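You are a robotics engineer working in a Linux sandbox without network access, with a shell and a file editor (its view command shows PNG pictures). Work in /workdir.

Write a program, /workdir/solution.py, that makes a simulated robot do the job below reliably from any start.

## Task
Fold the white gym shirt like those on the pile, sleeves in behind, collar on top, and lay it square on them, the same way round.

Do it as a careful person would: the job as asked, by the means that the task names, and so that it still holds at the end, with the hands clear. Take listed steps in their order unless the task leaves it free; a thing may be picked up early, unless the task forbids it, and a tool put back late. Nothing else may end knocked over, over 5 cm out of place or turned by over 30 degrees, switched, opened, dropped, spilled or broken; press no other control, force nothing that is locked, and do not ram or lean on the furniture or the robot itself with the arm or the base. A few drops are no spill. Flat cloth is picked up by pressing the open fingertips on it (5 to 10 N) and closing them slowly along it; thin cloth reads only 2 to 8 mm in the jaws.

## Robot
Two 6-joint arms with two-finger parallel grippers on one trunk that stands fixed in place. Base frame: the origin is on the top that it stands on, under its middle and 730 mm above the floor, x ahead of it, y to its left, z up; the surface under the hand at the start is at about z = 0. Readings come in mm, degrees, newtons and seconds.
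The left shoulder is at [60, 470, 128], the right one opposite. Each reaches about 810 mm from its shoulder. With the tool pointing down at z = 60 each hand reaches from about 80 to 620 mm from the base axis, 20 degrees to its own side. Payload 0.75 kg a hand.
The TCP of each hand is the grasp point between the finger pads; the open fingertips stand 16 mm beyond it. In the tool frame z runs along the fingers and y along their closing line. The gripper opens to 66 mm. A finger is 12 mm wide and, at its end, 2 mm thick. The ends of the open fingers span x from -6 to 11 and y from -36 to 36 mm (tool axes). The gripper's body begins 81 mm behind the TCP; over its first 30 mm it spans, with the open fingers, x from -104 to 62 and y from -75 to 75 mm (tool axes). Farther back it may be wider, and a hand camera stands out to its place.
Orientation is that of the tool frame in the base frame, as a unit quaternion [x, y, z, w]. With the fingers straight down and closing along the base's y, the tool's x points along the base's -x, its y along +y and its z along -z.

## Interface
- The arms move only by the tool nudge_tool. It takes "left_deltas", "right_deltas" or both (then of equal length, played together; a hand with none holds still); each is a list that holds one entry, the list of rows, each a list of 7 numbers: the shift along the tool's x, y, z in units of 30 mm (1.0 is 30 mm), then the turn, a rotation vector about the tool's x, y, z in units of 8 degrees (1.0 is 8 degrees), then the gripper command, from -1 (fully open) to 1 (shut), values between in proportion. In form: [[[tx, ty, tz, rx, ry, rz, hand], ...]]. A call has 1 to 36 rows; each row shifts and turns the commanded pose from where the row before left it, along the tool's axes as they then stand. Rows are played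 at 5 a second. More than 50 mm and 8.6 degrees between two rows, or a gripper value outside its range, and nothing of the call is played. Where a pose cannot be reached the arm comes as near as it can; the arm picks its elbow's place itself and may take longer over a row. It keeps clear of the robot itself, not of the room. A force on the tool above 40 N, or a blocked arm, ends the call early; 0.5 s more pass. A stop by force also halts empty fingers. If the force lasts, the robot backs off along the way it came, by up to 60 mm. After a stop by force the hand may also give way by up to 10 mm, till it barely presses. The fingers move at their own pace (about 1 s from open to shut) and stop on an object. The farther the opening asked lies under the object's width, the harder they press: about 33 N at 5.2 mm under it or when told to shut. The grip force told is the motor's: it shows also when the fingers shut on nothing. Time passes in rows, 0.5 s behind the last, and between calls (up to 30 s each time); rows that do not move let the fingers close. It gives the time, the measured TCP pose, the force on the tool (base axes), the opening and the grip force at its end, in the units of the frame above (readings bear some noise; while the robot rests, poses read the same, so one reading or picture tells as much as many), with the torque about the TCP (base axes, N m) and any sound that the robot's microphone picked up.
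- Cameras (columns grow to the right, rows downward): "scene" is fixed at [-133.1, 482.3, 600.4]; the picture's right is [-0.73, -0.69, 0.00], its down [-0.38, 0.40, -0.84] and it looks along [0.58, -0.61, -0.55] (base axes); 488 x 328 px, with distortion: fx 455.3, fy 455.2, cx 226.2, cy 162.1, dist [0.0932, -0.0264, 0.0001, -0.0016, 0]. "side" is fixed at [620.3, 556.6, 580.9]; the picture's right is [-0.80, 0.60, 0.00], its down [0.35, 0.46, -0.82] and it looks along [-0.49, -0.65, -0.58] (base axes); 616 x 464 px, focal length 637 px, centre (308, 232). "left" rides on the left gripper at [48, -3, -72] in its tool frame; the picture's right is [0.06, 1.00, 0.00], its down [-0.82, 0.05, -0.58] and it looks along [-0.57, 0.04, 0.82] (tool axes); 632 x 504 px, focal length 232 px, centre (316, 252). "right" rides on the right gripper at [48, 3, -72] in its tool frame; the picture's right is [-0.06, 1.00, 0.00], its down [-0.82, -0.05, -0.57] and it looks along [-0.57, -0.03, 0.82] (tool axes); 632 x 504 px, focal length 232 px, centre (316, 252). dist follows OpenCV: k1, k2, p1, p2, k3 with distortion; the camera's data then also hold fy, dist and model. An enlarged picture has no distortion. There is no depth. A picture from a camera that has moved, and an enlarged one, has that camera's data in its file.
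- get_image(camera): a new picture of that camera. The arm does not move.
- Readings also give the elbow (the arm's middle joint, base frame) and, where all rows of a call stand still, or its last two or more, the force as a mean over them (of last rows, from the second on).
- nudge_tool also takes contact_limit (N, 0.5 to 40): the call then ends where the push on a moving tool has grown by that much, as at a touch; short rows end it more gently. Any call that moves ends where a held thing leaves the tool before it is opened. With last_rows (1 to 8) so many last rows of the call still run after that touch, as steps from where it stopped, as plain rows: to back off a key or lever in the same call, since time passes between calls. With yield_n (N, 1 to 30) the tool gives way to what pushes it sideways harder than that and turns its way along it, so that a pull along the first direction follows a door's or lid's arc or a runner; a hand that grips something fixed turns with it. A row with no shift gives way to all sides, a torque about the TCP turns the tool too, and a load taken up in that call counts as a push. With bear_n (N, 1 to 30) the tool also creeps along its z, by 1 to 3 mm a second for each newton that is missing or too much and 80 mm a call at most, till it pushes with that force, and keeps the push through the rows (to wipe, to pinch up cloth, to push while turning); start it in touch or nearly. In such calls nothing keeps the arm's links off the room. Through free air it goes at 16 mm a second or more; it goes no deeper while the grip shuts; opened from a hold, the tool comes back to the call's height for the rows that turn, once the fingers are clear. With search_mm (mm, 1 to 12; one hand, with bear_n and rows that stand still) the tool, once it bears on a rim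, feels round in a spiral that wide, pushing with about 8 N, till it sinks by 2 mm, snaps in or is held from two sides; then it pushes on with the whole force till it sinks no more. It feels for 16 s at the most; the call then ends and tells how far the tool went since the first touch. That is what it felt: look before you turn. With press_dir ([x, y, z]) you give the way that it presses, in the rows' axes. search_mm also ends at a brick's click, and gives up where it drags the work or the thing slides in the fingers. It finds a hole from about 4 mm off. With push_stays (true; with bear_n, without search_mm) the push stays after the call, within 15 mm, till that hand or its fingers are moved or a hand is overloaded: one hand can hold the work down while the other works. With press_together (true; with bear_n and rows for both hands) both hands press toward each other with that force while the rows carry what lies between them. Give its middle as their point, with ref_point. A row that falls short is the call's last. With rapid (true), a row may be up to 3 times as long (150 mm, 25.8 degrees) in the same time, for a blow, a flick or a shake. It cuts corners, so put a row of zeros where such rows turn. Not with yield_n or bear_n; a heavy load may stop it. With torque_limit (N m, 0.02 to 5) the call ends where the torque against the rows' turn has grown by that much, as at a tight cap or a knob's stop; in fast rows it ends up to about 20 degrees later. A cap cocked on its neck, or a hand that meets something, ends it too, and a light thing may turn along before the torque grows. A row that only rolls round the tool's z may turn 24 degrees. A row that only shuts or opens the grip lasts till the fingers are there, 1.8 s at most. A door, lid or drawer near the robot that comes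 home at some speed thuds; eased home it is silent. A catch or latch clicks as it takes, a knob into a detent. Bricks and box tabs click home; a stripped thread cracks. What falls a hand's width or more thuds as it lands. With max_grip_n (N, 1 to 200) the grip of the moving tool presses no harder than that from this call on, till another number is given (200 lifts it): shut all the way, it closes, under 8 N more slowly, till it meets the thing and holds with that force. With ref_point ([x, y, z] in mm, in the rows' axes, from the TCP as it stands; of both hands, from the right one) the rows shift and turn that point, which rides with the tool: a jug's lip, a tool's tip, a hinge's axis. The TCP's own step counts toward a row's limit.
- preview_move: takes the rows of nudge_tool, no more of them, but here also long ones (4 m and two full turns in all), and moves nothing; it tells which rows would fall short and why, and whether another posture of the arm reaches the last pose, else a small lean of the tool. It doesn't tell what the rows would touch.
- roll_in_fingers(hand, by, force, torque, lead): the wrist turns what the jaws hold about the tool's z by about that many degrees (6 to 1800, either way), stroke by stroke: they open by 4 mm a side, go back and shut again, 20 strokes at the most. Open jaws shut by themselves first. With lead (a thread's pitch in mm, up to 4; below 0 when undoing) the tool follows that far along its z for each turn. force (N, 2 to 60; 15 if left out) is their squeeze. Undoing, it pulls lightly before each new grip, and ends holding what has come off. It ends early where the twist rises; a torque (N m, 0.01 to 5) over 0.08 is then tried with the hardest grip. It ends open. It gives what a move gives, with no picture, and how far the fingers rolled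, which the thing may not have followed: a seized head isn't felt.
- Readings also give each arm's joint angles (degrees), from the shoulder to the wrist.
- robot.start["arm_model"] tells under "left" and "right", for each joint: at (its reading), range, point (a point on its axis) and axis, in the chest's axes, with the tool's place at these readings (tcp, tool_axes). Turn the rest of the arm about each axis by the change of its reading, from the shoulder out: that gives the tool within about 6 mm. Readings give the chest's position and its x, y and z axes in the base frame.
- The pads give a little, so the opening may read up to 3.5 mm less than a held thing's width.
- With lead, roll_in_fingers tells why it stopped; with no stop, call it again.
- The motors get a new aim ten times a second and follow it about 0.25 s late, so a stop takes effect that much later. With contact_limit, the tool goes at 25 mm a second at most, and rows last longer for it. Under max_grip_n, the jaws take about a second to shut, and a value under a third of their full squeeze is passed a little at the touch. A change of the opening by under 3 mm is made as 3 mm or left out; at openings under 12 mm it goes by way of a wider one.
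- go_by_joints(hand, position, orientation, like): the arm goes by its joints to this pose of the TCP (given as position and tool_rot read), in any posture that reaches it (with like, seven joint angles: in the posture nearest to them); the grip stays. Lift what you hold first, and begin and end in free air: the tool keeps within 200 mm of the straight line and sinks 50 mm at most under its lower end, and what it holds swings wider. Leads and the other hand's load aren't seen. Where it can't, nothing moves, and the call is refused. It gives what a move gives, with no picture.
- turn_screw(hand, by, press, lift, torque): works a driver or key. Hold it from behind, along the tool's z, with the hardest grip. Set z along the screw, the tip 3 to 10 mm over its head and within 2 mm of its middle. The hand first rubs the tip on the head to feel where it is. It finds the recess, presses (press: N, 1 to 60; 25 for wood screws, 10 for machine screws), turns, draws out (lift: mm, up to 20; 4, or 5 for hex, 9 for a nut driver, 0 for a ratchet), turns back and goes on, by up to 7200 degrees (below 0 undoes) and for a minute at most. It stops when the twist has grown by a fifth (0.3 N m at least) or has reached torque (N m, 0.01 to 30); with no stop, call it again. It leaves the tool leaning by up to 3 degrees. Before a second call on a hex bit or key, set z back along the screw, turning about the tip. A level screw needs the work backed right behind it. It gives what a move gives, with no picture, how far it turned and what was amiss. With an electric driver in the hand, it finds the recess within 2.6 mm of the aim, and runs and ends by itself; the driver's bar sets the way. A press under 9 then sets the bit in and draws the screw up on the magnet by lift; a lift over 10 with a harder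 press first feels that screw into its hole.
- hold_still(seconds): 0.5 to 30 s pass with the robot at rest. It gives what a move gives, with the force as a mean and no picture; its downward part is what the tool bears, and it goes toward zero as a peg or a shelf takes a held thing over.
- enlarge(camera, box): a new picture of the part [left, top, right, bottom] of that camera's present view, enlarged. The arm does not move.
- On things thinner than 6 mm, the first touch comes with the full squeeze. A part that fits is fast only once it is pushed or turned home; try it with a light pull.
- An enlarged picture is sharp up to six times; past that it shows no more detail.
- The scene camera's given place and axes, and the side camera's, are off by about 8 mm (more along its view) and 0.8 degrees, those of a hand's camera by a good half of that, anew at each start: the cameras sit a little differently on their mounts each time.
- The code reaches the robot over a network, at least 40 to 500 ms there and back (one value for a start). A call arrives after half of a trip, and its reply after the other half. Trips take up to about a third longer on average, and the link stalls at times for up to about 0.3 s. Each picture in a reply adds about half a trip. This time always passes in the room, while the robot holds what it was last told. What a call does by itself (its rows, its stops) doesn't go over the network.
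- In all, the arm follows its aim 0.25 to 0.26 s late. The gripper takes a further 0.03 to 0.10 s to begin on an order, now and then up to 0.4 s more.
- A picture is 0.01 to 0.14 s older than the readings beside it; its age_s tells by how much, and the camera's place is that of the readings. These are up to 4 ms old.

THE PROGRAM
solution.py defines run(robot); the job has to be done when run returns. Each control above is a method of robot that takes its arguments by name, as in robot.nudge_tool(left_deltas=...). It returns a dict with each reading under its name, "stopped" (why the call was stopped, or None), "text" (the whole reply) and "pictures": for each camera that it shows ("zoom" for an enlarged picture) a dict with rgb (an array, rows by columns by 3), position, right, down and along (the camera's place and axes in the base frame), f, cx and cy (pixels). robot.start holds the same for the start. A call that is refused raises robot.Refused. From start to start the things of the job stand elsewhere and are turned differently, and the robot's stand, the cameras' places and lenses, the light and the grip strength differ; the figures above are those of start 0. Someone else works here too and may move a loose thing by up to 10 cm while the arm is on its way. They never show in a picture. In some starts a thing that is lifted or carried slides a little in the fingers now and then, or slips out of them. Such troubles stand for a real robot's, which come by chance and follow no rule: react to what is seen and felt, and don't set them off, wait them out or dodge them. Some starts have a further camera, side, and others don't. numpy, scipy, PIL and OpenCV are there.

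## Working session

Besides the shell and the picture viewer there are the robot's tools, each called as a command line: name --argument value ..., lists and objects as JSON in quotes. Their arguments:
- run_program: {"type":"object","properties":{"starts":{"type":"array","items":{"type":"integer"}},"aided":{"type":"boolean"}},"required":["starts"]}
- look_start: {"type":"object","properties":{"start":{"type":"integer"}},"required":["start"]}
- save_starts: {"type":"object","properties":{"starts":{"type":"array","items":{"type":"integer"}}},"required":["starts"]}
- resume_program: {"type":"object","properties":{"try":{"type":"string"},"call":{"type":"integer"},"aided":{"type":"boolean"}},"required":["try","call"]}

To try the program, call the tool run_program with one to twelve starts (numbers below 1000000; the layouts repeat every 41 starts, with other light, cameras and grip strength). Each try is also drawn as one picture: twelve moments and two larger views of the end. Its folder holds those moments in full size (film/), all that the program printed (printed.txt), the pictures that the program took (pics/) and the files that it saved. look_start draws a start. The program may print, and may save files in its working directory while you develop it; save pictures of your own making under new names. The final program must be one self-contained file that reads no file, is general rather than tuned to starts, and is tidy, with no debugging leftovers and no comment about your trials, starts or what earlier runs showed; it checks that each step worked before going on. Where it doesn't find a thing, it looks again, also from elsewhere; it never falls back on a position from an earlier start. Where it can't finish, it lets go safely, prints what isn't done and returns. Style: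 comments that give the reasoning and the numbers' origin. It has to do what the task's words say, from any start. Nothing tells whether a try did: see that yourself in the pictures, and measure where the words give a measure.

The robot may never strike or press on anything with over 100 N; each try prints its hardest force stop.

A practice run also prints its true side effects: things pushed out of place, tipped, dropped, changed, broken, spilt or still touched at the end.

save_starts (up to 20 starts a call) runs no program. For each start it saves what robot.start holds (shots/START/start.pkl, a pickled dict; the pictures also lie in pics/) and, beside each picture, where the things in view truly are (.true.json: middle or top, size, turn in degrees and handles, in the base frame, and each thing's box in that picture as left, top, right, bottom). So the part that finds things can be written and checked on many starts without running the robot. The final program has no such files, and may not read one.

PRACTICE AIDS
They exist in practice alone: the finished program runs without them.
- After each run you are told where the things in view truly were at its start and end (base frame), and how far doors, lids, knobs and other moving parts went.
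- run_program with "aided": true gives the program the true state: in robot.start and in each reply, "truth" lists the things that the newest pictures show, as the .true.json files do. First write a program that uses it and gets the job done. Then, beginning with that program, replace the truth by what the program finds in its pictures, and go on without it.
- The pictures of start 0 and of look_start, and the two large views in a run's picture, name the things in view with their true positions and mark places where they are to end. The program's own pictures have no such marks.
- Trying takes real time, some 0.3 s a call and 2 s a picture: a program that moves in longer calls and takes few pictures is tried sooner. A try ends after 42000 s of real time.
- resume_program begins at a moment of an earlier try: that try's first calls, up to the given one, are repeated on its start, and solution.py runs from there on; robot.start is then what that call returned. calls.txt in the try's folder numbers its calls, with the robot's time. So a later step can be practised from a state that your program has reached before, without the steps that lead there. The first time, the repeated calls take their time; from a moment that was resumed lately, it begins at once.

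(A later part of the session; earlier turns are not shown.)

```bash
cd /workdir && sed -n 275,405p p4_job.py
```

```text
            tip, axes, opening = self.rig.step(hand)
            shut = (tip - across(axes, outward) * opening / 2 * (1, 1, -1), axes, 0.0)
            tracks[hand] = line(self.rig.step(hand), shut, 4) + [shut] * 2
        self.rig.play(tracks, bear_n=PINCH_N)
        print('PINCH', {h: self.arms[h].width for h in steps})  # DEV
        missed = [h for h in steps if self.arms[h].width < least]
        if missed:
            self.rig.play(self.release(missed))
        return missed

    def pinch(self, grips, axes, outward, jaws, correct=(1, 1), floor=0.0):
        """Pinches up the cloth just outside the grips (points of the shirt, which lies on the level floor).

        correct tells whether a last look from close by corrects the aim along the jaws' way and across it."""
        hands, shifts, frame = list(grips), None, (0, 0, outward)
        for further, least in ATTEMPTS:
            steps = {}
            for h in hands:
                out = across(axes[h], outward) * (jaws + further) / 2
                spot = place(self.pose, grips[h]) + out[:2] - heading(outward) * further / 2
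                steps[h] = (at_height(spot, floor + max(self.radius - abs(out[2]), abs(out[2]))), axes[h], jaws + further)
            self.rig.travel({h: backed(steps[h], ABOVE) for h in hands}, height=floor + (30 if further else 80))
            if any(correct):
                shifts = shifts or self.offsets(grips, 100)
                for h in hands:
                    steps[h][0][:2] += place(frame, unplace(frame, shifts[h]) * correct)
            hands = self.nip(steps, outward, least)
            if not hands:
                return
        self.look(self.release(grips), hands=list(grips))
        raise Slipped("the cloth cannot be pinched")

    def release(self, hands, opening=26.0):
        """Tracks that open the jaws and draw the fingers out from the cloth."""
        tracks = {}
        for hand in hands:
            opened = (*self.rig.step(hand)[:2], opening)
            tracks[hand] = [opened] + line(opened, backed(opened, 55), 3)
        return tracks

    def fold(self, grips, landings, way, arc, correct=(1, 1)):
        """Turns an edge over, from the grips to the landings; returns the tracks that let go of it.

        way is the bearing, on the shirt, from the fold to that edge."""
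        outward = self.pose[2] + way

        def track(hand, hold, shares):
            return fold_track(place(self.pose, grips[hand]), place(self.pose, landings[hand]), hold, outward, arc,
                              1 if hand == "left" else -1, shares)

        holds = plan_hands({h: self.arms[h] for h in grips}, self.table, outward, arc, track)
        tracks = {h: track(h, holds[h], np.linspace(0, 1, arc.rows + 1)) for h in grips}
        for h, t in tracks.items(): print('fold', h, t[0][0], t[-1][0], 'yaw %.0f lean %.0f roll %.0f +%.0f' % (wrap(bearing(-t[0][1][:2, 0]) - outward), np.degrees(np.arccos(-t[0][1][2, 2])), *holds[h][1:]), 'slack %.0f head %.0f' % (min(self.arms[h].slack(*s[:2]) for s in t), min(self.table.headroom(*s[:2]) for s in t)))  # DEV
        self.pinch(grips, {h: steps[0][1] for h, steps in tracks.items()}, outward, arc.jaws, correct)
        # The last two steps have a call of their own, so that the hands land without lag.
        ran = self.rig.play({h: steps[1:-2] for h, steps in tracks.items()})
        reached = int(np.argmin([sum(np.linalg.norm(tracks[h][k][0] - self.arms[h].pose[0]) for h in grips)
                                 for k in range(arc.rows + 1)]))
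        empty = [h for h in grips if self.arms[h].width < HELD]
        if empty and (ran or reached < 0.6 * arc.rows):
            # A corner that was never lifted, or slips before the top of the arc, stays on its own
            # side, so the other is laid back too.
            self.rig.play({h: [backed(step, 40 if h in empty else 8) for step in steps[reached::-1]]
                           for h, steps in tracks.items()})
            self.look(self.release(grips))
            raise Slipped("the cloth slips from the fingers")
        self.rig.play({h: steps[min(reached + 1, arc.rows - 1):] for h, steps in tracks.items()})
        return self.release(grips)

    # ------------------------------------------------------------ folding

    def side_grips(self, k, corners=None):
        """Points inside the sleeve's tip and the hem's corner, such that the outer finger stands just off the cloth."""
        corners = corners or {"left": self.half[CUFF_HIGH], "right": self.half[HEM]}
        inward = {"left": (-11, 6 - SIDE_ARC.jaws), "right": (18, 8 - SIDE_ARC.jaws)}
        return {h: (corner + inward[h]) * (1, (1, -1)[k]) for h, corner in corners.items()}

    def crease(self, k):
        """How far from the middle, at hem and shoulder, a side is to be folded to give the pile's width.

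        The second side makes up for half of what the first is off: width and a centred collar count alike."""
        wanted, other = np.full(2, self.size[1] / 2 + 2), self.sides[1 - k]
        return wanted if other is None else wanted + (wanted - other) / 2

    def turn_in(self, k, grips, correct):
        """Folds points of one side over its crease."""
        sign, crease, top = (1, -1)[k], self.crease(k), self.half[NAPE, 0]
        # The sleeve lands 20 mm short of its mirror image, for its long flap rounds and pulls at the crease.
        landings = {h: (u, sign * (2 * np.interp(u, (0, top), crease) + (20 if h == "left" else 0)) - v)
                    for h, (u, v) in grips.items()}
        up = self.fold(grips, landings, sign * 90, SIDE_ARC, correct)
        self.sides[k] = crease
        self.look(up, [k])

    def fold_side(self, k):
        """Folds the left (0) or right (1) side of the shirt, which lies face down, onto its back.

        For that the shirt lies across the robot's front, the collar to the left."""
        needs = [(self.side_grips(j)[h], self.arms[h].shoulder, 240, 550)
                 for j in (0, 1) for h in HANDS if self.sides[j] is None]
        self.slide(90, needs, {"left": (self.half[NAPE, 0] - 60, 135), "right": (35, -10)}, 200)
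        with suppress(Slipped):     # the corners then lie elsewhere, and tuck_in seeks them
            self.turn_in(k, self.side_grips(k), (1, 1))

    def strays(self, k):
        """For each hand the outermost corner that the views show outside a side's crease, in its half of the shirt."""
        sign, top = (1, -1)[k], self.half[NAPE, 0]
        cloth, table = votes(self.views, CLOTH_Z)
        white = ndimage.binary_opening((cloth > 0.5) & (table < 0.5) & (self.table.height == 0), np.ones((3, 3)))
        # Glare on the wood is white too, but does not hang together with the shirt.
        white = ndimage.binary_propagation(white & self.covered(), mask=white)
        points = unplace(self.pose, PLAN_POINTS[white]) * (1, sign)
        u, v = points.T
        # Seen at a slant, the crease itself hides up to 30 mm of the table behind it.
        outside = ((v > np.interp(u, (0, top), self.crease(k)) + 30) & (v < self.half[CUFF_HIGH, 1] + 30)
                   & (u > -20) & (u < top))
        corners = {}
        for hand, part, way in (("left", u > 0.55 * top, (0.2, 1)), ("right", u < 0.3 * top, (-0.6, 1))):
            found = points[outside & part]
            print('stray', hand, len(found) * CELL ** 2)  # DEV
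            if len(found) * CELL ** 2 > 400:
                corners[hand] = found[np.argmax(found @ way)]
        return corners

    def tuck_in(self, k):
        """Checks that all of a side has gone over, and folds in what has not."""
        corners = self.strays(k)
        if corners:
            spots = {h: place(self.pose, grip) for h, grip in self.side_grips(k, corners).items()}
            self.rig.travel({h: view_step(self.arms[h], spot, height=170.0) for h, spot in spots.items()})
            self.views += self.snap(spots)
```

```bash
cd /workdir && cat p2_vision.py
```

```text
# ---------------------------------------------------------------- pictures

# The plan view covers all that the arms can reach: x0, y0, cell size, cells along x and y.
PLAN_X, PLAN_Y, CELL, PLAN_SHAPE = -60.0, -720.0, 4.0, (225, 360)
PLAN_POINTS = np.stack(np.meshgrid(PLAN_X + CELL * np.arange(PLAN_SHAPE[0]),
                                   PLAN_Y + CELL * np.arange(PLAN_SHAPE[1]), indexing="ij"), -1)
CLOTH_Z = 2.0       # half the thickness of a shirt lying flat


def cell_of(points):
    index = np.round((np.asarray(points)[..., :2] - (PLAN_X, PLAN_Y)) / CELL).astype(int)
    return np.clip(index[..., 0], 0, PLAN_SHAPE[0] - 1), np.clip(index[..., 1], 0, PLAN_SHAPE[1] - 1)


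def plan_mask(polygon):
    mask = np.zeros(PLAN_SHAPE, np.uint8)
    corners = (polygon - (PLAN_X, PLAN_Y))[:, ::-1] / CELL
    return cv2.fillPoly(mask, [np.round(corners * 16).astype(np.int32)], 1, shift=4) > 0


class View:
    """A hand camera's picture, sorted into white cloth, brown table top and the rest."""

    def __init__(self, picture, arm):
        self.arm = arm
        self.f, self.centre = picture["f"], np.array([picture["cx"], picture["cy"]])
        axes = np.c_[picture["right"], picture["down"], picture["along"]] @ arm.mount[1].T
        axes = Rotation.from_matrix(axes).as_matrix()
        self.angles = arm.angles(picture["position"] - axes @ arm.mount[0], axes)
        self._sort(picture["rgb"].astype(np.float32))

    def camera(self, errors=None):
        errors = self.arm.errors if errors is None else errors
        return self.arm.camera(self.arm.links(self.angles + errors[:6])[2], errors)

    def pixels(self, points):
        """Columns and rows of base frame points; far off the picture for those behind it."""
        position, axes = self.camera()
        local = (points - position) @ axes
        return np.where(local[..., 2:] > 1, self.f * local[..., :2] / np.maximum(local[..., 2:], 1)
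                        + self.centre - 0.5, -1e4).astype(np.float32)

    def sample(self, image, points):
        where = self.pixels(points)
        return cv2.remap(image.astype(np.float32), where[..., 0], where[..., 1], cv2.INTER_LINEAR)

    def plan(self, image, z):
        """An image of this view as it falls on the level z."""
        return self.sample(image, np.dstack([PLAN_POINTS, np.full(PLAN_SHAPE, z)]))

    def shows(self, points, z):
        """Which points on the level z are in the picture, not hidden and near enough to be sharp."""
        points = np.c_[points, np.full(len(points), z)]
        near = np.linalg.norm(points - self.camera()[0], axis=1) < 2.5 * self.f
        return near & (self.sample(self.clear, points[None])[0] > 0.9)

    def _sort(self, rgb):
        # Exposure and colour cast differ, so all is judged against the cloth's own white: the
        # brightest part of what lies well within the arms' reach, which leaves out walls and floor.
        smooth = cv2.GaussianBlur(rgb, (0, 0), 1.0) + 3.0
        reach = at_height((0, 0), 0) + np.dstack([PLAN_POINTS[35:165:2, 65:295:2], np.zeros((65, 115))])
        seen = self.sample(smooth, reach).reshape(-1, 3)
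        seen = seen[seen[:, 0] > 0]
        if len(seen) < 50:
            seen = smooth.reshape(-1, 3)
        least = seen.min(1)
        white = np.median(seen[least >= 0.8 * np.percentile(least, 99)], axis=0)
        self.light = smooth[..., 2] / white[2]
        warmth = smooth[..., 0] / white[0] / self.light
        # Against that white the wood has 1.5 to 2 times as much red as blue, the black robot and
        # shaded cloth about as much; the robot stays under a third of the brightness.
        self.cloth = (self.light > 0.45) & (warmth > 0.8) & (warmth < 1.2)
        self.table = ndimage.binary_opening((warmth > 1.27) & (self.light < 0.5)
                                            & (smooth[..., 0] > 0.13 * white[0]), np.ones((3, 3)))
        self.clear = ndimage.binary_erosion(ndimage.binary_closing(self.cloth | self.table, iterations=3),
                                            iterations=7)
        # Glare turns the wood grey or white but never blue or green: that is some other thing.
        green = smooth[..., 1] / white[1] / (self.light * (1 + warmth) / 2)
        self.thing = ndimage.binary_opening(((warmth < 0.75) | (np.abs(green - 1) > 0.3))
                                            & (smooth / white > 0.2).any(2), np.ones((3, 3)))
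        self._trace(cv2.GaussianBlur(rgb[..., 2], (0, 0), 0.7))

    def _trace(self, blue):
        """Finds, to a part of a pixel, the edges where cloth ends on bare table."""
        mask = self.cloth.astype(np.uint8)
        outlines = cv2.findContours(mask, cv2.RETR_EXTERNAL, cv2.CHAIN_APPROX_NONE)[0]
        points = np.vstack([np.zeros((0, 2), int)] + [c[::3, 0] for c in outlines if len(c) > 40])
        slope = np.gradient(cv2.GaussianBlur(mask.astype(np.float32), (0, 0), 2.0))
        out = -np.c_[slope[1][points[:, 1], points[:, 0]], slope[0][points[:, 1], points[:, 0]]]
        out /= np.linalg.norm(out, axis=1, keepdims=True) + 1e-9

        def across(image, offsets):
            where = points[:, None] + offsets[None, :, None] * out[:, None]
            return ndimage.map_coordinates(image, [where[..., 1], where[..., 0]], order=1)

        offsets = np.arange(-3.0, 4.1, 0.5)
        profile = across(blue, offsets)
        low, high = profile[:, -3:].mean(1, keepdims=True), profile[:, :3].mean(1, keepdims=True)
        edge = offsets[0] - 0.25 + 0.5 * np.clip((profile - low) / np.maximum(high - low, 1), 0, 1).sum(1)
        good = (across(self.table.astype(np.float32), np.array([4.0, 6.0])).min(1) > 0.5) & (high > 1.5 * low)[:, 0]
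        pixels = (points + edge[:, None] * out)[good] + 0.5
        self.rays = np.c_[(pixels - self.centre) / self.f, np.ones(len(pixels))]
        self.outward = np.c_[out[good] / self.f, np.zeros(len(pixels))]

    def edge_points(self, z, errors=None, rays=None):
        """The edges as they fall on the level z, and the mm that a pixel spans there."""
        position, axes = self.camera(errors)
        way = (self.rays if rays is None else rays) @ axes.T
        depth = (z - position[2]) / np.minimum(way[:, 2], -0.05)
        return position[:2] + way[:, :2] * depth[:, None], depth * np.linalg.norm(way, axis=1) / self.f


def votes(views, z):
    """Per cell of the plan, how many views show cloth and how many bare table on the level z."""
    return (sum(view.plan(view.cloth, z) for view in views), sum(view.plan(view.table, z) for view in views))


def search(views, polygon, z, turns, near=None, radius=0.0, without=None):
    """The pose at which an outline best covers cloth with bare table round it, and that share."""
    cloth, table = votes(views, z)
    evidence = ((cloth - table) / np.maximum(cloth + table, 1)).astype(np.float32)
    if without is not None:
        evidence[without] = 0
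    evidence = cv2.resize(evidence, None, fx=0.5, fy=0.5, interpolation=cv2.INTER_AREA)
    middle = (polygon.min(0) + polygon.max(0)) / 2
    half = int(np.linalg.norm(polygon - middle, axis=1).max() / (2 * CELL)) + 5
    padded = cv2.copyMakeBorder(evidence, half, half, half, half, cv2.BORDER_CONSTANT)
    where = PLAN_POINTS[:2 * evidence.shape[0]:2, :2 * evidence.shape[1]:2] + CELL / 2
    best = (-np.inf, None)
    for turn in turns:
        inside = np.zeros((2 * half + 1,) * 2, np.uint8)
        corners = place((0, 0, turn), polygon - middle)[:, ::-1] / (2 * CELL) + half
        cv2.fillPoly(inside, [np.round(corners).astype(np.int32)], 1)
        pattern = 2.0 * inside - cv2.dilate(inside, np.ones((9, 9), np.uint8))
        score = cv2.matchTemplate(padded, pattern.astype(np.float32), cv2.TM_CCORR) / np.abs(pattern).sum()
        if near is not None:
            score[np.linalg.norm(where - near, axis=2) > radius] = -np.inf
        peak = np.unravel_index(score.argmax(), score.shape)
        if score[peak] > best[0]:
            best = (float(score[peak]), np.array([*place((*where[peak], turn), -middle), turn]))
    return best[1], best[0]


def fit_outline(views, outline, guess, spread, z, gates, bulge=0.0, about=None, calibrate=False):
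    """Least squares of the edges in the views against outline(values), a polygon on the level z.

    The values are held to their guess by spread; bulge is the radius of the edges' rounding. With
    about (a point and a radius), only the edges there count. With calibrate, the errors of the arms are found
    too. Returns the values and the share of the outline in view that edges bear out."""
    arms = list(dict.fromkeys(view.arm for view in views)) if calibrate else []
    size = len(guess)
    x = np.concatenate([guess] + [arm.errors for arm in arms]).astype(float)
    centre = np.r_[guess, np.zeros(12 * len(arms))]
    spread = np.concatenate([spread] + [ARM_SPREAD] * len(arms))

    def errors(x, view):
        return x[size + 12 * arms.index(view.arm):][:12] if arms else None

    def counted(points):
        return True if about is None else np.linalg.norm(points - about[0], axis=1) < about[1]

    def sides(x):
        corners = outline(x[:size])
        run = np.roll(corners, -1, axis=0) - corners
        length = np.maximum(np.linalg.norm(run, axis=1), 1e-6)
        area = np.sum(corners[:, 0] * run[:, 1] - corners[:, 1] * run[:, 0])
        return corners, run, length, np.sign(area) * run[:, ::-1] * (1, -1) / length[:, None]

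    for gate in gates:
        corners, run, length, normal = sides(x)
        matched = []
        for view in views:
            points, scale = view.edge_points(z, errors(x, view))
            out = view.edge_points(z, errors(x, view), view.rays + view.outward)[0] - points
            off = points[:, None] - corners
            off -= np.clip((off * run).sum(2) / length ** 2, 0, 1)[..., None] * run
            # An edge only matches a side that faces the same way.
            distance = np.linalg.norm(off, axis=2) + 1e3 * ((out @ normal.T <= 0) | (length < 1))
            keep = (distance.min(1) < 2 * gate) & (scale < 6) & counted(points)
            side = distance.argmin(1)[keep]
            # A slanting line of sight grazes a rounded edge and meets its middle level farther out.
            position = view.camera(errors(x, view))[0]
            slant = ((points[keep] - position[:2]) * normal[side]).sum(1) / (position[2] - z)
            matched.append((view, view.rays[keep], side, scale[keep], bulge * (np.hypot(1, slant) - 1)))
        side, scale, graze = (np.concatenate([m[k] for m in matched]) for k in (2, 3, 4))

        def edges(x):
            return np.vstack([view.edge_points(z, errors(x, view), rays)[0] for view, rays, *_ in matched])

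        def misfit(x, points):
            corners, _, _, normal = sides(x)
            return ((points - corners[side]) * normal[side]).sum(1) - graze

        points = edges(x)
        miss = misfit(x, points)
        slope = np.column_stack([(misfit(x + d, points if k < size else edges(x + d)) - miss) / 0.01
                                 for k, d in enumerate(0.01 * np.eye(len(x)))])
        # Neighbouring edge points share their errors, so each counts as good to 2 px and 2 mm only.
        weight = np.clip(1 - (miss / (2 * gate)) ** 2, 0, 1) ** 2 / (4 * scale ** 2 + 4)
        x = x - np.linalg.solve(slope.T @ (weight[:, None] * slope) + np.diag(spread ** -2.0),
                                slope.T @ (weight * miss) + (x - centre) / spread ** 2)
    for k, arm in enumerate(arms):
        arm.errors = x[size + 12 * k:][:12]
    points = edges(x)
    rim = along_outline(outline(x[:size]), 10.0)
    shown = (sum(view.shows(rim, z) for view in views) > 0) & counted(rim)
    if not len(points) or shown.sum() < 5:
        return x[:size], 0.0
    return x[:size], float(np.mean(np.linalg.norm(rim[shown, None] - points, axis=2).min(1) < 1.5 * gates[-1]))


# How far the joints' zeros (degrees) and the camera's mount (mm, degrees) may be off: the wrist
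# carries the 2 to 6 degrees that the robot's description gives, the large joints its few mm.
ARM_SPREAD = np.array([0.9, 0.5, 0.5, 2.2, 1.6, 1.9, 4.0, 4.0, 4.0, 0.4, 0.4, 0.4])

# The left half of a child's T-shirt, as a first guess that the pictures correct.
HEM, ARMPIT, CUFF_LOW, CUFF_HIGH, SHOULDER, NECK, COLLAR_TIP, NAPE_SIDE, NAPE = range(9)
T_SHIRT = np.array([(0, 166), (262, 166), (247, 204), (341, 263), (400, 162),
                    (438, 68), (451, 53), (438, 29), (435, 0)], float)


def mirrored(half):
    return np.vstack([half, half[-2::-1] * (1, -1)])


def survey_shirt(views):
    """Finds the open shirt's pose and outline, and the errors of both arms along with them."""
    pose, cover = search(views, mirrored(T_SHIRT), CLOTH_Z, np.arange(-180, 180, 8))
    if cover < 0.3:
        return None
    # First the shirt keeps its shape while the cameras come into line; then its corners go free,
    # but for the hem's u and the nape's v, which define its frame.
    pose, _ = fit_outline(views, lambda p: place(p, mirrored(T_SHIRT)), pose, np.array([200.0, 200, 60]),
                          CLOTH_Z, (45, 35, 25, 15, 8), calibrate=True)
    spread = np.full(T_SHIRT.size, 6.0)
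    spread[[0, -1]] = 1e-3
    values, borne = fit_outline(views, lambda p: place(p[:3], mirrored(p[3:].reshape(-1, 2))),
                                np.r_[pose, T_SHIRT.ravel()], np.r_[200, 200, 60, spread],
                                CLOTH_Z, (8, 5, 4, 3), calibrate=True)
    return (values[:3], values[3:].reshape(-1, 2)) if borne > 0.6 else None


def folded_outline(half, sides=(None, None), end=(0.0, 0.0)):
    """What is left of the shirt's outline after folding.

    sides holds, for its left and right, None or the fold's distances from the middle at hem and
    shoulder; end holds the u at which each side begins."""
    parts = []
    for side, first in zip(sides, end):
        if side is None:
            parts.append(half)
            continue
        last = np.interp(side[1], half[[NECK, SHOULDER], 1], half[[NECK, SHOULDER], 0])
        parts.append(np.vstack([(first, np.interp(first, (0, last), side)), (last, side[1]), half[NECK:]]))
    return np.vstack([parts[0], parts[1][-2::-1] * (1, -1)])


def pile_outline(half, length, width):
    """A shirt folded to this size, about its middle."""
    top = half[COLLAR_TIP, 0]
    return folded_outline(half, [(width / 2,) * 2] * 2, (top - length,) * 2) - (top - length / 2, 0)


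PILE_TOP = 42.0         # two folded shirts of eight to twelve layers each
PILE_RIM = 34.0         # the rounded rim of the upper one, which makes the pile's outline


def find_pile(views, half, near, radius, size=None, without=None):
    """The pose (middle, turn toward the collar) and the size of the pile's top shirt, or None."""
    # Unless it is known, a shirt folded in half and to a little over half its width is looked for.
    guess = (half[COLLAR_TIP, 0] / 2, 1.1 * half[HEM, 1]) if size is None else size
    pose, cover = search(views, pile_outline(half, *guess), PILE_RIM, np.arange(0, 180, 6), near, radius, without)
    if cover < 0.3:
        return None
    # The neck's ribbing and opening make the collar's end the darker one.
    patch = np.stack(np.meshgrid(np.linspace(0.25, 0.37, 6) * guess[0], np.linspace(-30, 30, 12)), -1)
    darker = 0.0
    for view in views:
        ends = [np.dstack([place(pose, way * patch), np.full(patch.shape[:2], PILE_TOP)]) for way in (1, -1)]
        if min(view.sample(view.cloth, end).mean() for end in ends) > 0.7:
            darker += view.sample(view.light, ends[1]).mean() - view.sample(view.light, ends[0]).mean()
    pose[2] = wrap(pose[2] + (0 if darker > 0 else 180))
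    give = 10.0 if size is None else 0.1
    values, borne = fit_outline(views, lambda p: place(p, pile_outline(half, *p[3:])), np.r_[pose, guess],
                                np.array([50, 50, 20, give, give]), PILE_RIM, (16, 10, 6, 5))
    return (values[:3], values[3:]) if borne > 0.4 else None


def top_shift(view_before, pose_before, view, pose, free_to):
    """How far the pile lies short of pose, toward its folded end, by the print and the edges on its top.

    The brightness along it, up to u = free_to, is compared with that in an earlier view."""
    u, shifts = np.arange(-190.0, 100.0), np.arange(-6, 70)
    strip = np.stack(np.meshgrid(u, np.arange(-40, 11, 2.0)), -1)     # the part that no finger hides
    lights = [w.sample(w.light, np.dstack([place(p, strip), np.full(strip.shape[:2], PILE_TOP)]))
              for w, p in ((view_before, pose_before), (view, pose))]
    seen = ndimage.binary_erosion((lights[1].min(0) > 0) & (u < free_to), iterations=6)
    before, now = (ndimage.gaussian_filter1d(light.mean(0), 2.5, order=1) for light in lights)
    moved = np.array([np.roll(before, -shift)[seen] for shift in shifts])
    match = moved @ now[seen] / (np.linalg.norm(moved, axis=1) * np.linalg.norm(now[seen]) + 1e-9)
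    return float(shifts[match.argmax()]) if match.max() > 0.7 else 0.0


class Table:
    """Where the table's top is free, and how high all else has to be passed."""

    # The post at the origin and the arms' feet, with their radii as the pictures show them.
    POST, FOOT = 55.0, 110.0
    THING = 80.0        # pictures from above give no heights: other things count as high as a basket
    TALL = 600.0        # the post, and the wall that the table's far edge stands against
    DROP = 1.0          # past its other edges a hand may go, but no cloth

    def __init__(self, views, shoulders):
        wood = votes(views, 0.0)[1] > 0.5
        labels, count = ndimage.label(ndimage.binary_opening(wood, np.ones((5, 5))))
        largest = labels == 1 + np.argmax(np.bincount(labels.ravel(), minlength=count + 2)[1:])
        corners = np.vstack([PLAN_POINTS[largest]] + [(PLAN_X, s[1]) for s in shoulders])
        self.top = plan_mask(cv2.convexHull(corners.astype(np.float32))[:, 0])
        self.fixed = np.where(self.top, 0.0, self.DROP)
        self.far = corners[:, 0].max()
        self.fixed[~self.top & (PLAN_POINTS[..., 0] > self.far - 60)] = self.TALL
        self.fixed[ndimage.binary_opening((sum(view.plan(view.thing, 0.0) for view in views) > 0.5) & ~wood,
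                                          np.ones((3, 3)))] = self.THING
        self.fixed[np.linalg.norm(PLAN_POINTS, axis=2) < self.POST] = self.TALL
        for shoulder in shoulders:
            self.fixed[np.linalg.norm(PLAN_POINTS - shoulder[:2], axis=2) < self.FOOT] = self.THING
        self.set_pile(None)

    def set_pile(self, polygon):
        self.height = self.fixed if polygon is None else np.where(plan_mask(polygon), PILE_TOP, self.fixed)
        free = self.height == 0
        self.distance = CELL * (ndimage.distance_transform_edt(free) - ndimage.distance_transform_edt(~free))
        self.height = ndimage.maximum_filter(self.height, 7)

    def room(self, points):
        """Distance to the nearest obstacle; below 0 inside one."""
        return self.distance[cell_of(points)]

    def headroom(self, tip, axes):
        """How far the gripper's body stays over the table and what stands on it."""
        body = tip + BODY @ axes.T
        return (body[:, 2] - self.height[cell_of(body)]).min()
```

```bash
cd /workdir && cat p3_plan.py && cat dev.py && cat ls.sh && ls runs | tail -30
```

```text
# ---------------------------------------------------------------- planning

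MARGIN = 25.0           # cloth is kept this far from other things where there is room
FRONT = 85.0            # and this far ahead of the post and the arms' feet
UPRIGHT_REACH = 555.0   # up to this far from its shoulder a hand works upright with the elbow well bent
MOVED = 160.0           # a thing is sought this far round its last place: 10 cm and a margin
ABOVE = 65.0            # from this far over a pinch the hand's camera checks the cloth


def backed(step, distance):
    """The step with the hand drawn back along its fingers."""
    return step[0] - distance * step[1][:, 2], step[1], step[2]


def across(axes, outward):
    """The jaws' line of closing, from the inner finger to the one that lies toward the bearing outward."""
    return axes[:, 1] * np.sign(axes[:2, 1] @ heading(outward))


def beyond(value, limit, scale):
    """A cost that is 0 up to the limit and 1 a scale further on."""
    return (np.maximum(value - limit, 0) / scale) ** 2


def farthest(polygon, a, b):
    """The longest way that a corner of an outline goes between two poses."""
    return np.linalg.norm(place(a, polygon) - place(b, polygon), axis=1).max()


def plan_spot(table, polygon, now, turn, needs):
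    """The pose near this turn at which a garment lies clear of all else and handy for the arms.

    Each need (point of the garment, point of the base frame, least, most) bounds a distance.
    Returns None if the pose it has now is nearly as good."""
    rim = along_outline(polygon, 25.0)

    def cost(origins, extra):
        turned = (0, 0, turn + extra)
        room = table.room(origins[:, None] + place(turned, rim)).min(1)
        total = (extra / 10) ** 2 + beyond(-room, -MARGIN, 15) + beyond(-room, -MARGIN / 2, 3)
        total += beyond(-(origins[:, 0] + place(turned, rim)[:, 0].min()), -FRONT, 10)
        for point, centre, least, most in needs:
            distance = np.linalg.norm(origins + place(turned, point) - centre[:2], axis=1)
            total += beyond(distance, most, 30) + beyond(-distance, -least, 20)
        return total

    origins = PLAN_POINTS[40:190:2, 120:260:2].reshape(-1, 2)
    costs = {extra: cost(origins, extra) for extra in range(-30, 31, 5)}
    extra = min(costs, key=lambda e: costs[e].min())
    best = np.array([*origins[costs[extra].argmin()], turn + extra])
    if cost(now[None, :2], wrap(now[2] - turn))[0] < costs[extra].min() + 9 or farthest(polygon, now, best) < 25:
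        return None
    return best


def plan_path(table, polygon, start, goal):
    """Poses from start to goal, a row apart, on a curve that takes the garment round obstacles."""
    middle = (polygon.min(0) + polygon.max(0)) / 2
    rim = along_outline(polygon, 25.0) - middle
    a, b, turn = place(start, middle), place(goal, middle), wrap(goal[2] - start[2])
    bulges = np.stack(np.meshgrid(*[np.arange(-120, 121, 20.0)] * 2), -1).reshape(-1, 2)

    def poses(shares, bulge, delay):
        return (a + (b - a) * shares[:, None] + 4 * (shares * (1 - shares))[:, None] * bulge[..., None, :],
                start[2] + turn * (shares - delay * shares * (1 - shares)))

    options = []
    for delay in (0.0, -0.8, 0.8):
        middles, turns = poses(np.linspace(0, 1, 21), bulges, delay)
        rims = np.array([place((0, 0, t), rim) for t in turns])
        cost = beyond(-table.room(middles[:, :, None] + rims).min(2), -MARGIN, 8).mean(1)
        cost += (np.linalg.norm(bulges, axis=1) / 150) ** 2 + 0.1 * abs(delay)
        options.append((cost.min(), cost.argmin(), delay))
    _, index, delay = min(options)
    # At 4 degrees and 18 mm a row the cloth is dragged at about 0.1 m/s, too slowly to billow.
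    rows = int(np.clip(max(abs(turn) / 4, (np.linalg.norm(b - a) + np.linalg.norm(bulges[index])) / 18), 4, 30))
    middles, turns = poses(np.linspace(0, 1, rows + 1), bulges[index], delay)
    return [np.array([*place((*m, t), -middle), t]) for m, t in zip(middles, turns)]


def plan_contact(arm, path, best, spots):
    """The spot, as near as may be to the best one, by which a hand can drag a garment along a path."""
    ways = np.array([place(pose, spots) for pose in path])
    distance = np.linalg.norm(ways - arm.shoulder[:2], axis=2)
    post = np.linalg.norm(np.linspace(arm.shoulder[:2], ways, 15), axis=3).min((0, 1))
    return spots[np.argmin(beyond(distance.max(0), UPRIGHT_REACH, 60) + beyond(-distance.min(0), -240, 20)
                           + beyond(-post, -150, 5) + (((spots - best) / (30, 80)) ** 2).sum(1))]


def drag_track(arm, path, spot, creep, z, opening):
    """Steps that keep the fingertips on a spot of the garment and turn with it.

    Beyond its upright reach the hand leans outward; each degree gains it 3.4 mm."""
    points = np.array([place(pose, spot + creep * share) for pose, share in zip(path, np.linspace(0, 1, len(path)))])
    out = points - arm.shoulder[:2]
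    azimuths = np.array([bearing(o) for o in out])
    turns = np.array([pose[2] for pose in path])
    lacking = np.maximum(np.linalg.norm(out, axis=1) - UPRIGHT_REACH, 0)
    yaws = turns + np.average(azimuths - turns, weights=lacking + 5)
    leans = np.minimum(lacking / 3.4 / np.maximum(np.cos(np.radians(yaws - azimuths)), 0.5), 40)
    return [(at_height(p, z), tool(yaw, lean), opening) for p, yaw, lean in zip(points, yaws, leans)]


def hand_gap(a, b):
    """The gap between the bodies of the two grippers, along the line from one to the other."""
    way = (b[0] - a[0]) / np.linalg.norm(b[0] - a[0])
    return (b[0] @ way + (BODY @ b[1].T @ way).min()) - (a[0] @ way + (BODY @ a[1].T @ way).max())


def strain(arm, table, steps):
    """A cost for coming near the joints' limits or near obstacles on these steps."""
    return (beyond(-min(arm.slack(*step[:2]) for step in steps), -6, 2)
            + beyond(-min(table.headroom(*step[:2]) for step in steps), -20, 5)
            + beyond(-min(np.linalg.norm(arm.spine(step)[:, :2], axis=1).min() for step in steps), -150, 15))


def plan_hands(arms, table, outward, arc, track):
    """For each hand how to hold it in a fold whose pinch closes about along the bearing outward.

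    A hold is (axes at the pinch, roll, added lean); track(hand, hold, shares) gives its steps. That
    one is chosen which is nearest to upright, square and fully rolled while in reach and clear."""
    turns = [(arc.roll, 0), (arc.roll / 2, 0), (0, 0)] if arc.roll else [(0, 0), (0, 10), (0, 20)]
    options = {hand: [] for hand in arms}
    for hand, arm in arms.items():
        for side, skew, lean, turn in product((90, -90), (0, -15, 15, -30, 30), (0, 10, 20, 28, 35), turns):
            yaw = outward + side + skew
            hold = (tool(yaw, lean), *turn)
            steps = track(hand, hold, np.linspace(0, 1, 5))
            away = abs(wrap(yaw - bearing(steps[0][0] - arm.shoulder)))
            if away < 140:
                pinch = (steps[0][0] + at_height(heading(outward) * arc.jaws / 2, 0), *steps[0][1:])
                steps = [backed(pinch, ABOVE), pinch, *steps, backed(steps[-1], 45)]
                cost = (skew / arc.skew) ** 2 + (lean / 25) ** 2 + (arc.roll - turn[0]) / 9 + (turn[1] / 14) ** 2
                options[hand].append((cost + strain(arm, table, steps) + beyond(away, 90, 60), hold, steps))
        options[hand] = sorted(options[hand], key=lambda option: option[0])[:25]

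    def total(choice):
        gap = min(map(hand_gap, choice[0][2], choice[1][2])) if len(choice) > 1 else np.inf
        return sum(option[0] for option in choice) + beyond(-gap, -30, 8)

    return {hand: option[1] for hand, option in zip(arms, min(product(*options.values()), key=total))}


class Arc(NamedTuple):
    """How an edge is turned over."""
    jaws: float     # opening at the pinch
    dip: float      # tilt at the pinch: the outer finger stands on the table, the inner on cloth
    skew: float     # about how far the jaws may be out of square with the edge
    rise: float     # height, as a share of a half circle's
    rows: int
    roll: float     # how far the fingers roll to point back at the fold
    low: float      # height at which the edge is let go
    spread: float   # how far the hands part
    sweep: float    # how far both swing toward the left hand at the top


def fold_track(grip, landing, hold, outward, arc, side, shares):
    """Steps that turn a pinched edge over like a page, for the left hand (side 1) or the right (-1).

    The arc is slackened on the way up and down, where a taut flap would drag the rest along."""
    axes, roll, lean = hold
    grip, landing = at_height(grip, CLOTH_Z), at_height(landing, arc.low)
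    sideways = at_height(heading(outward - 90), 0)
    steps = []
    for share in shares:
        angle = np.pi * share
        radius = 1 - (0.08 if share < 0.5 else 0.05) * abs(np.sin(2 * angle))
        tip = grip + (landing - grip) * (1 - radius * np.cos(angle)) / 2
        tip += sideways * (side * arc.spread / 2 * min(3 * share, 1)
                           + arc.sweep * np.interp(share, (0.1, 0.55, 0.7, 0.97), (0, 1, 1, 0)))
        tip[2] += arc.rise * np.linalg.norm(landing - grip) / 2 * radius * np.sin(angle)
        leaned = axes @ rot_y(-lean * min(1.5 * share, 1))
        steps.append((tip, tipped(leaned, outward, roll * share - arc.dip * (1 - share)), 0.0))
    return steps


def view_step(arm, centre, swing=0.0, yaw=None, height=250.0):
    """Where a hand looks at a point of the table from its own side, over its fingers.

    The camera sees freely from 12 degrees behind the fingers' line to 34 ahead of it."""
    out = np.asarray(centre[:2]) - arm.shoulder[:2]
    yaw = (bearing(out) if yaw is None else yaw) + swing
    back = np.clip(np.linalg.norm(out) - 230, 60, 190)
    while True:
        tip = at_height(centre - back * heading(yaw), height)
        lean = np.clip(np.degrees(np.arctan2(back + 60, height + 80)) - 20, 0, 35)
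        if arm.slack(tip, tool(yaw, lean)) > 3 or back > 400:
            return tip, tool(yaw, lean), OPEN
        back += 15

# ---------------------------------------------------------------- DEV ONLY
import pickle, time, contextlib, traceback
np.set_printoptions(precision=1, suppress=True, linewidth=200)
class Spy:
    def __init__(s, robot):
        s._r = robot; s.start = robot.start; s.Refused = robot.Refused; s.n = 0; s.pics = []; s.t = 0; s.w0 = time.time(); s.truth = robot.start.get('truth')
    def __getattr__(s, name):
        if name == 'job': raise AttributeError
        def call(**kw):
            w = time.time(); r = getattr(s._r, name)(**kw); s.n += 1
            if r.get('truth'): s.truth = r['truth']
            if name in ('get_image', 'enlarge'):
                p = next(iter(r['pictures'].values())); j = getattr(s, 'job', None)
                s.pics.append((s.n, kw['camera'], dict(p, rgb=cv2.imencode('.png', p['rgb'])[1]), {k: np.copy(getattr(j, k)) if k != 'sides' else list(j.sides) for k in ('pose', 'sides', 'end', 'pile', 'size', 'half', 'package') if getattr(j, k, None) is not None}, [t for t in s.truth or [] if 'neck' in t]))
                t = s.pics[-1][-1]
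                print('  #%d pic %s' % (s.n, kw['camera']), *([np.array(t[0]['own_corners']).round().astype(int).tolist(), t[0]['neck'], t[0].get('top_z')] if t and kw['camera'] == 'right' else [])); return r
            hs = [h for h in HANDS if h + '_deltas' in kw]
            print('  #%d %s rows=%d %s t=%.1f (+%.1f) wall=%.0f' % (s.n, name, len(kw[hs[0] + '_deltas'][0]) if hs else 0,
                  {k: v for k, v in kw.items() if 'deltas' not in k}, r.get('t', 0), r.get('t', 0) - s.t, time.time() - s.w0),
                  *[l for l in r['text'].split('\n') if l.split(':')[0] not in r or l.startswith('stopped')])
            s.t = r.get('t', s.t); s.last = r
            return r
        return call
_call0 = Rig._call
def _call(self, told, options):
    ok = _call0(self, told, options); r = self.robot.last
    for h in told:
        a = self.arms[h]
        print('      %s tip %s err %s rot %s F %s w %.1f' % (h[0], a.pose[0], a.reading[0] - told[h][-1][0], turn_vector(a.reading[1] @ told[h][-1][1].T), np.array(r[h + '_ft_force']), a.width))
    return ok
Rig._call = _call
def report(self, tag):
    for t in getattr(self.robot, 'truth', None) or []:
        if 'neck' in t:
            print('R', tag, 'shirt c', unplace(self.pile, t['centre'][:2]).round(), t['centre'][2], 'corners', [[*unplace(self.pile, c[:2]).round().astype(int).tolist(), int(c[2])] for c in t['corners']], 'top', t['top_z'], 'neck', unplace(self.pile, t['neck'][:2]).round(), t['neck'][2])
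        elif 'folded' in t['name']:
            print('R', tag, 'pile', t['centre'][2], unplace(self.pile, t['centre'][:2]).round(), 'turn %.1f' % wrap(t['yaw'] + 90 - self.pile[2]))
Job.report = report
TEST = {}
def dev_show(self):
    self.rig.travel({"left": (np.array([*(self.pile[:2] + (60, 440)), 170]), tool(-100, 50), OPEN), "right": self.over_pile()}, height=140)
    self.snap(HANDS); self.report('end')
_fin = Job.finish
def _finish(self):
    try: _fin(self)
    finally: dev_show(self)
Job.finish = _finish
_pinch = Job.pinch
def _pinch2(self, grips, *a, **k):
    _pinch(self, grips, *a, **k); self.npinch = getattr(self, 'npinch', 0) + 1
    if TEST.get('lose', (0,))[0] == self.npinch:      # practice of the recovery: one hand lets go at once
        h = TEST['lose'][1]; self.rig.play(self.release([h]))
Job.pinch = _pinch2
_turn = Job.turn_in
def _turn2(self, k, grips, correct):
    if TEST.get('only') and TEST['only'][0] == k and len(grips) == 2: h = TEST.pop('only')[1]; grips = {h: grips[h]}
    _turn(self, k, grips, correct)
Job.turn_in = _turn2
_play = Rig.play
def _play2(self, tracks, **o):
    j = self.robot.job
    if TEST.get('drop') and j.package is not None and list(tracks) == ['right'] and not o and len(tracks['right']) > 7 and tracks['right'][0][2] == 0:
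        t = tracks['right']; n = TEST.pop('drop'); _play(self, {'right': t[:n]}); return _play(self, {'right': [(*t[n][:2], 15.0), (*t[n][:2], 0.0)][:1]}) and self.arms['right'].__setattr__('width', 0.0)
    return _play(self, tracks, **o)
Rig.play = _play2
_run = run
def run(robot):
    with open('log.txt', 'w', buffering=1) as f, contextlib.redirect_stdout(f):
        spy = Spy(robot)
        try: _run(spy)
        except Exception: traceback.print_exc(file=f)
        pickle.dump((robot.start, {h: a.errors for h, a in spy.job.arms.items()}, spy.pics), open('views.pkl', 'wb'))
        print('END t=%.0f wall=%.0f' % (spy.t, time.time() - spy.w0))
#!/bin/bash
cd /workdir; for d in runs/$1_*; do echo "${d#runs/$1_start} $(head -1 $d/printed.txt) $(grep -E '^(leg|   trail|nearest|short|Not done|AGAIN|no shove|shove|PINCH|tuck|R end shirt)|stopped:' $d/log.txt | sed -e 's/^leg.*given //' -e 's/   trail /t/' -e 's/\(\.[0-9]\)[0-9]*/\1/g' -e 's/\.0\b//g' -e "s/PINCH\|'left':\|'right':\|[{},]\|R end shirt\|corners\|nearest -[0-9.]*//g" -e 's/  */ /g' -e 's/^ //' | tr '\n' '|')"; done
039_start500501
039_start626596
039_start631224
039_start70708
039_start713140
040_start40007
042_start156187
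042_start214815
042_start335362
042_start338673
042_start347270
042_start43057
042_start485770
042_start503581
042_start629648
042_start634292
042_start716192
042_start73774
044_start112366
044_start199707
044_start355583
044_start4709
044_start503581
044_start505439
044_start53579
044_start629648
044_start635908
044_start655741
044_start775007
044_start792035
```

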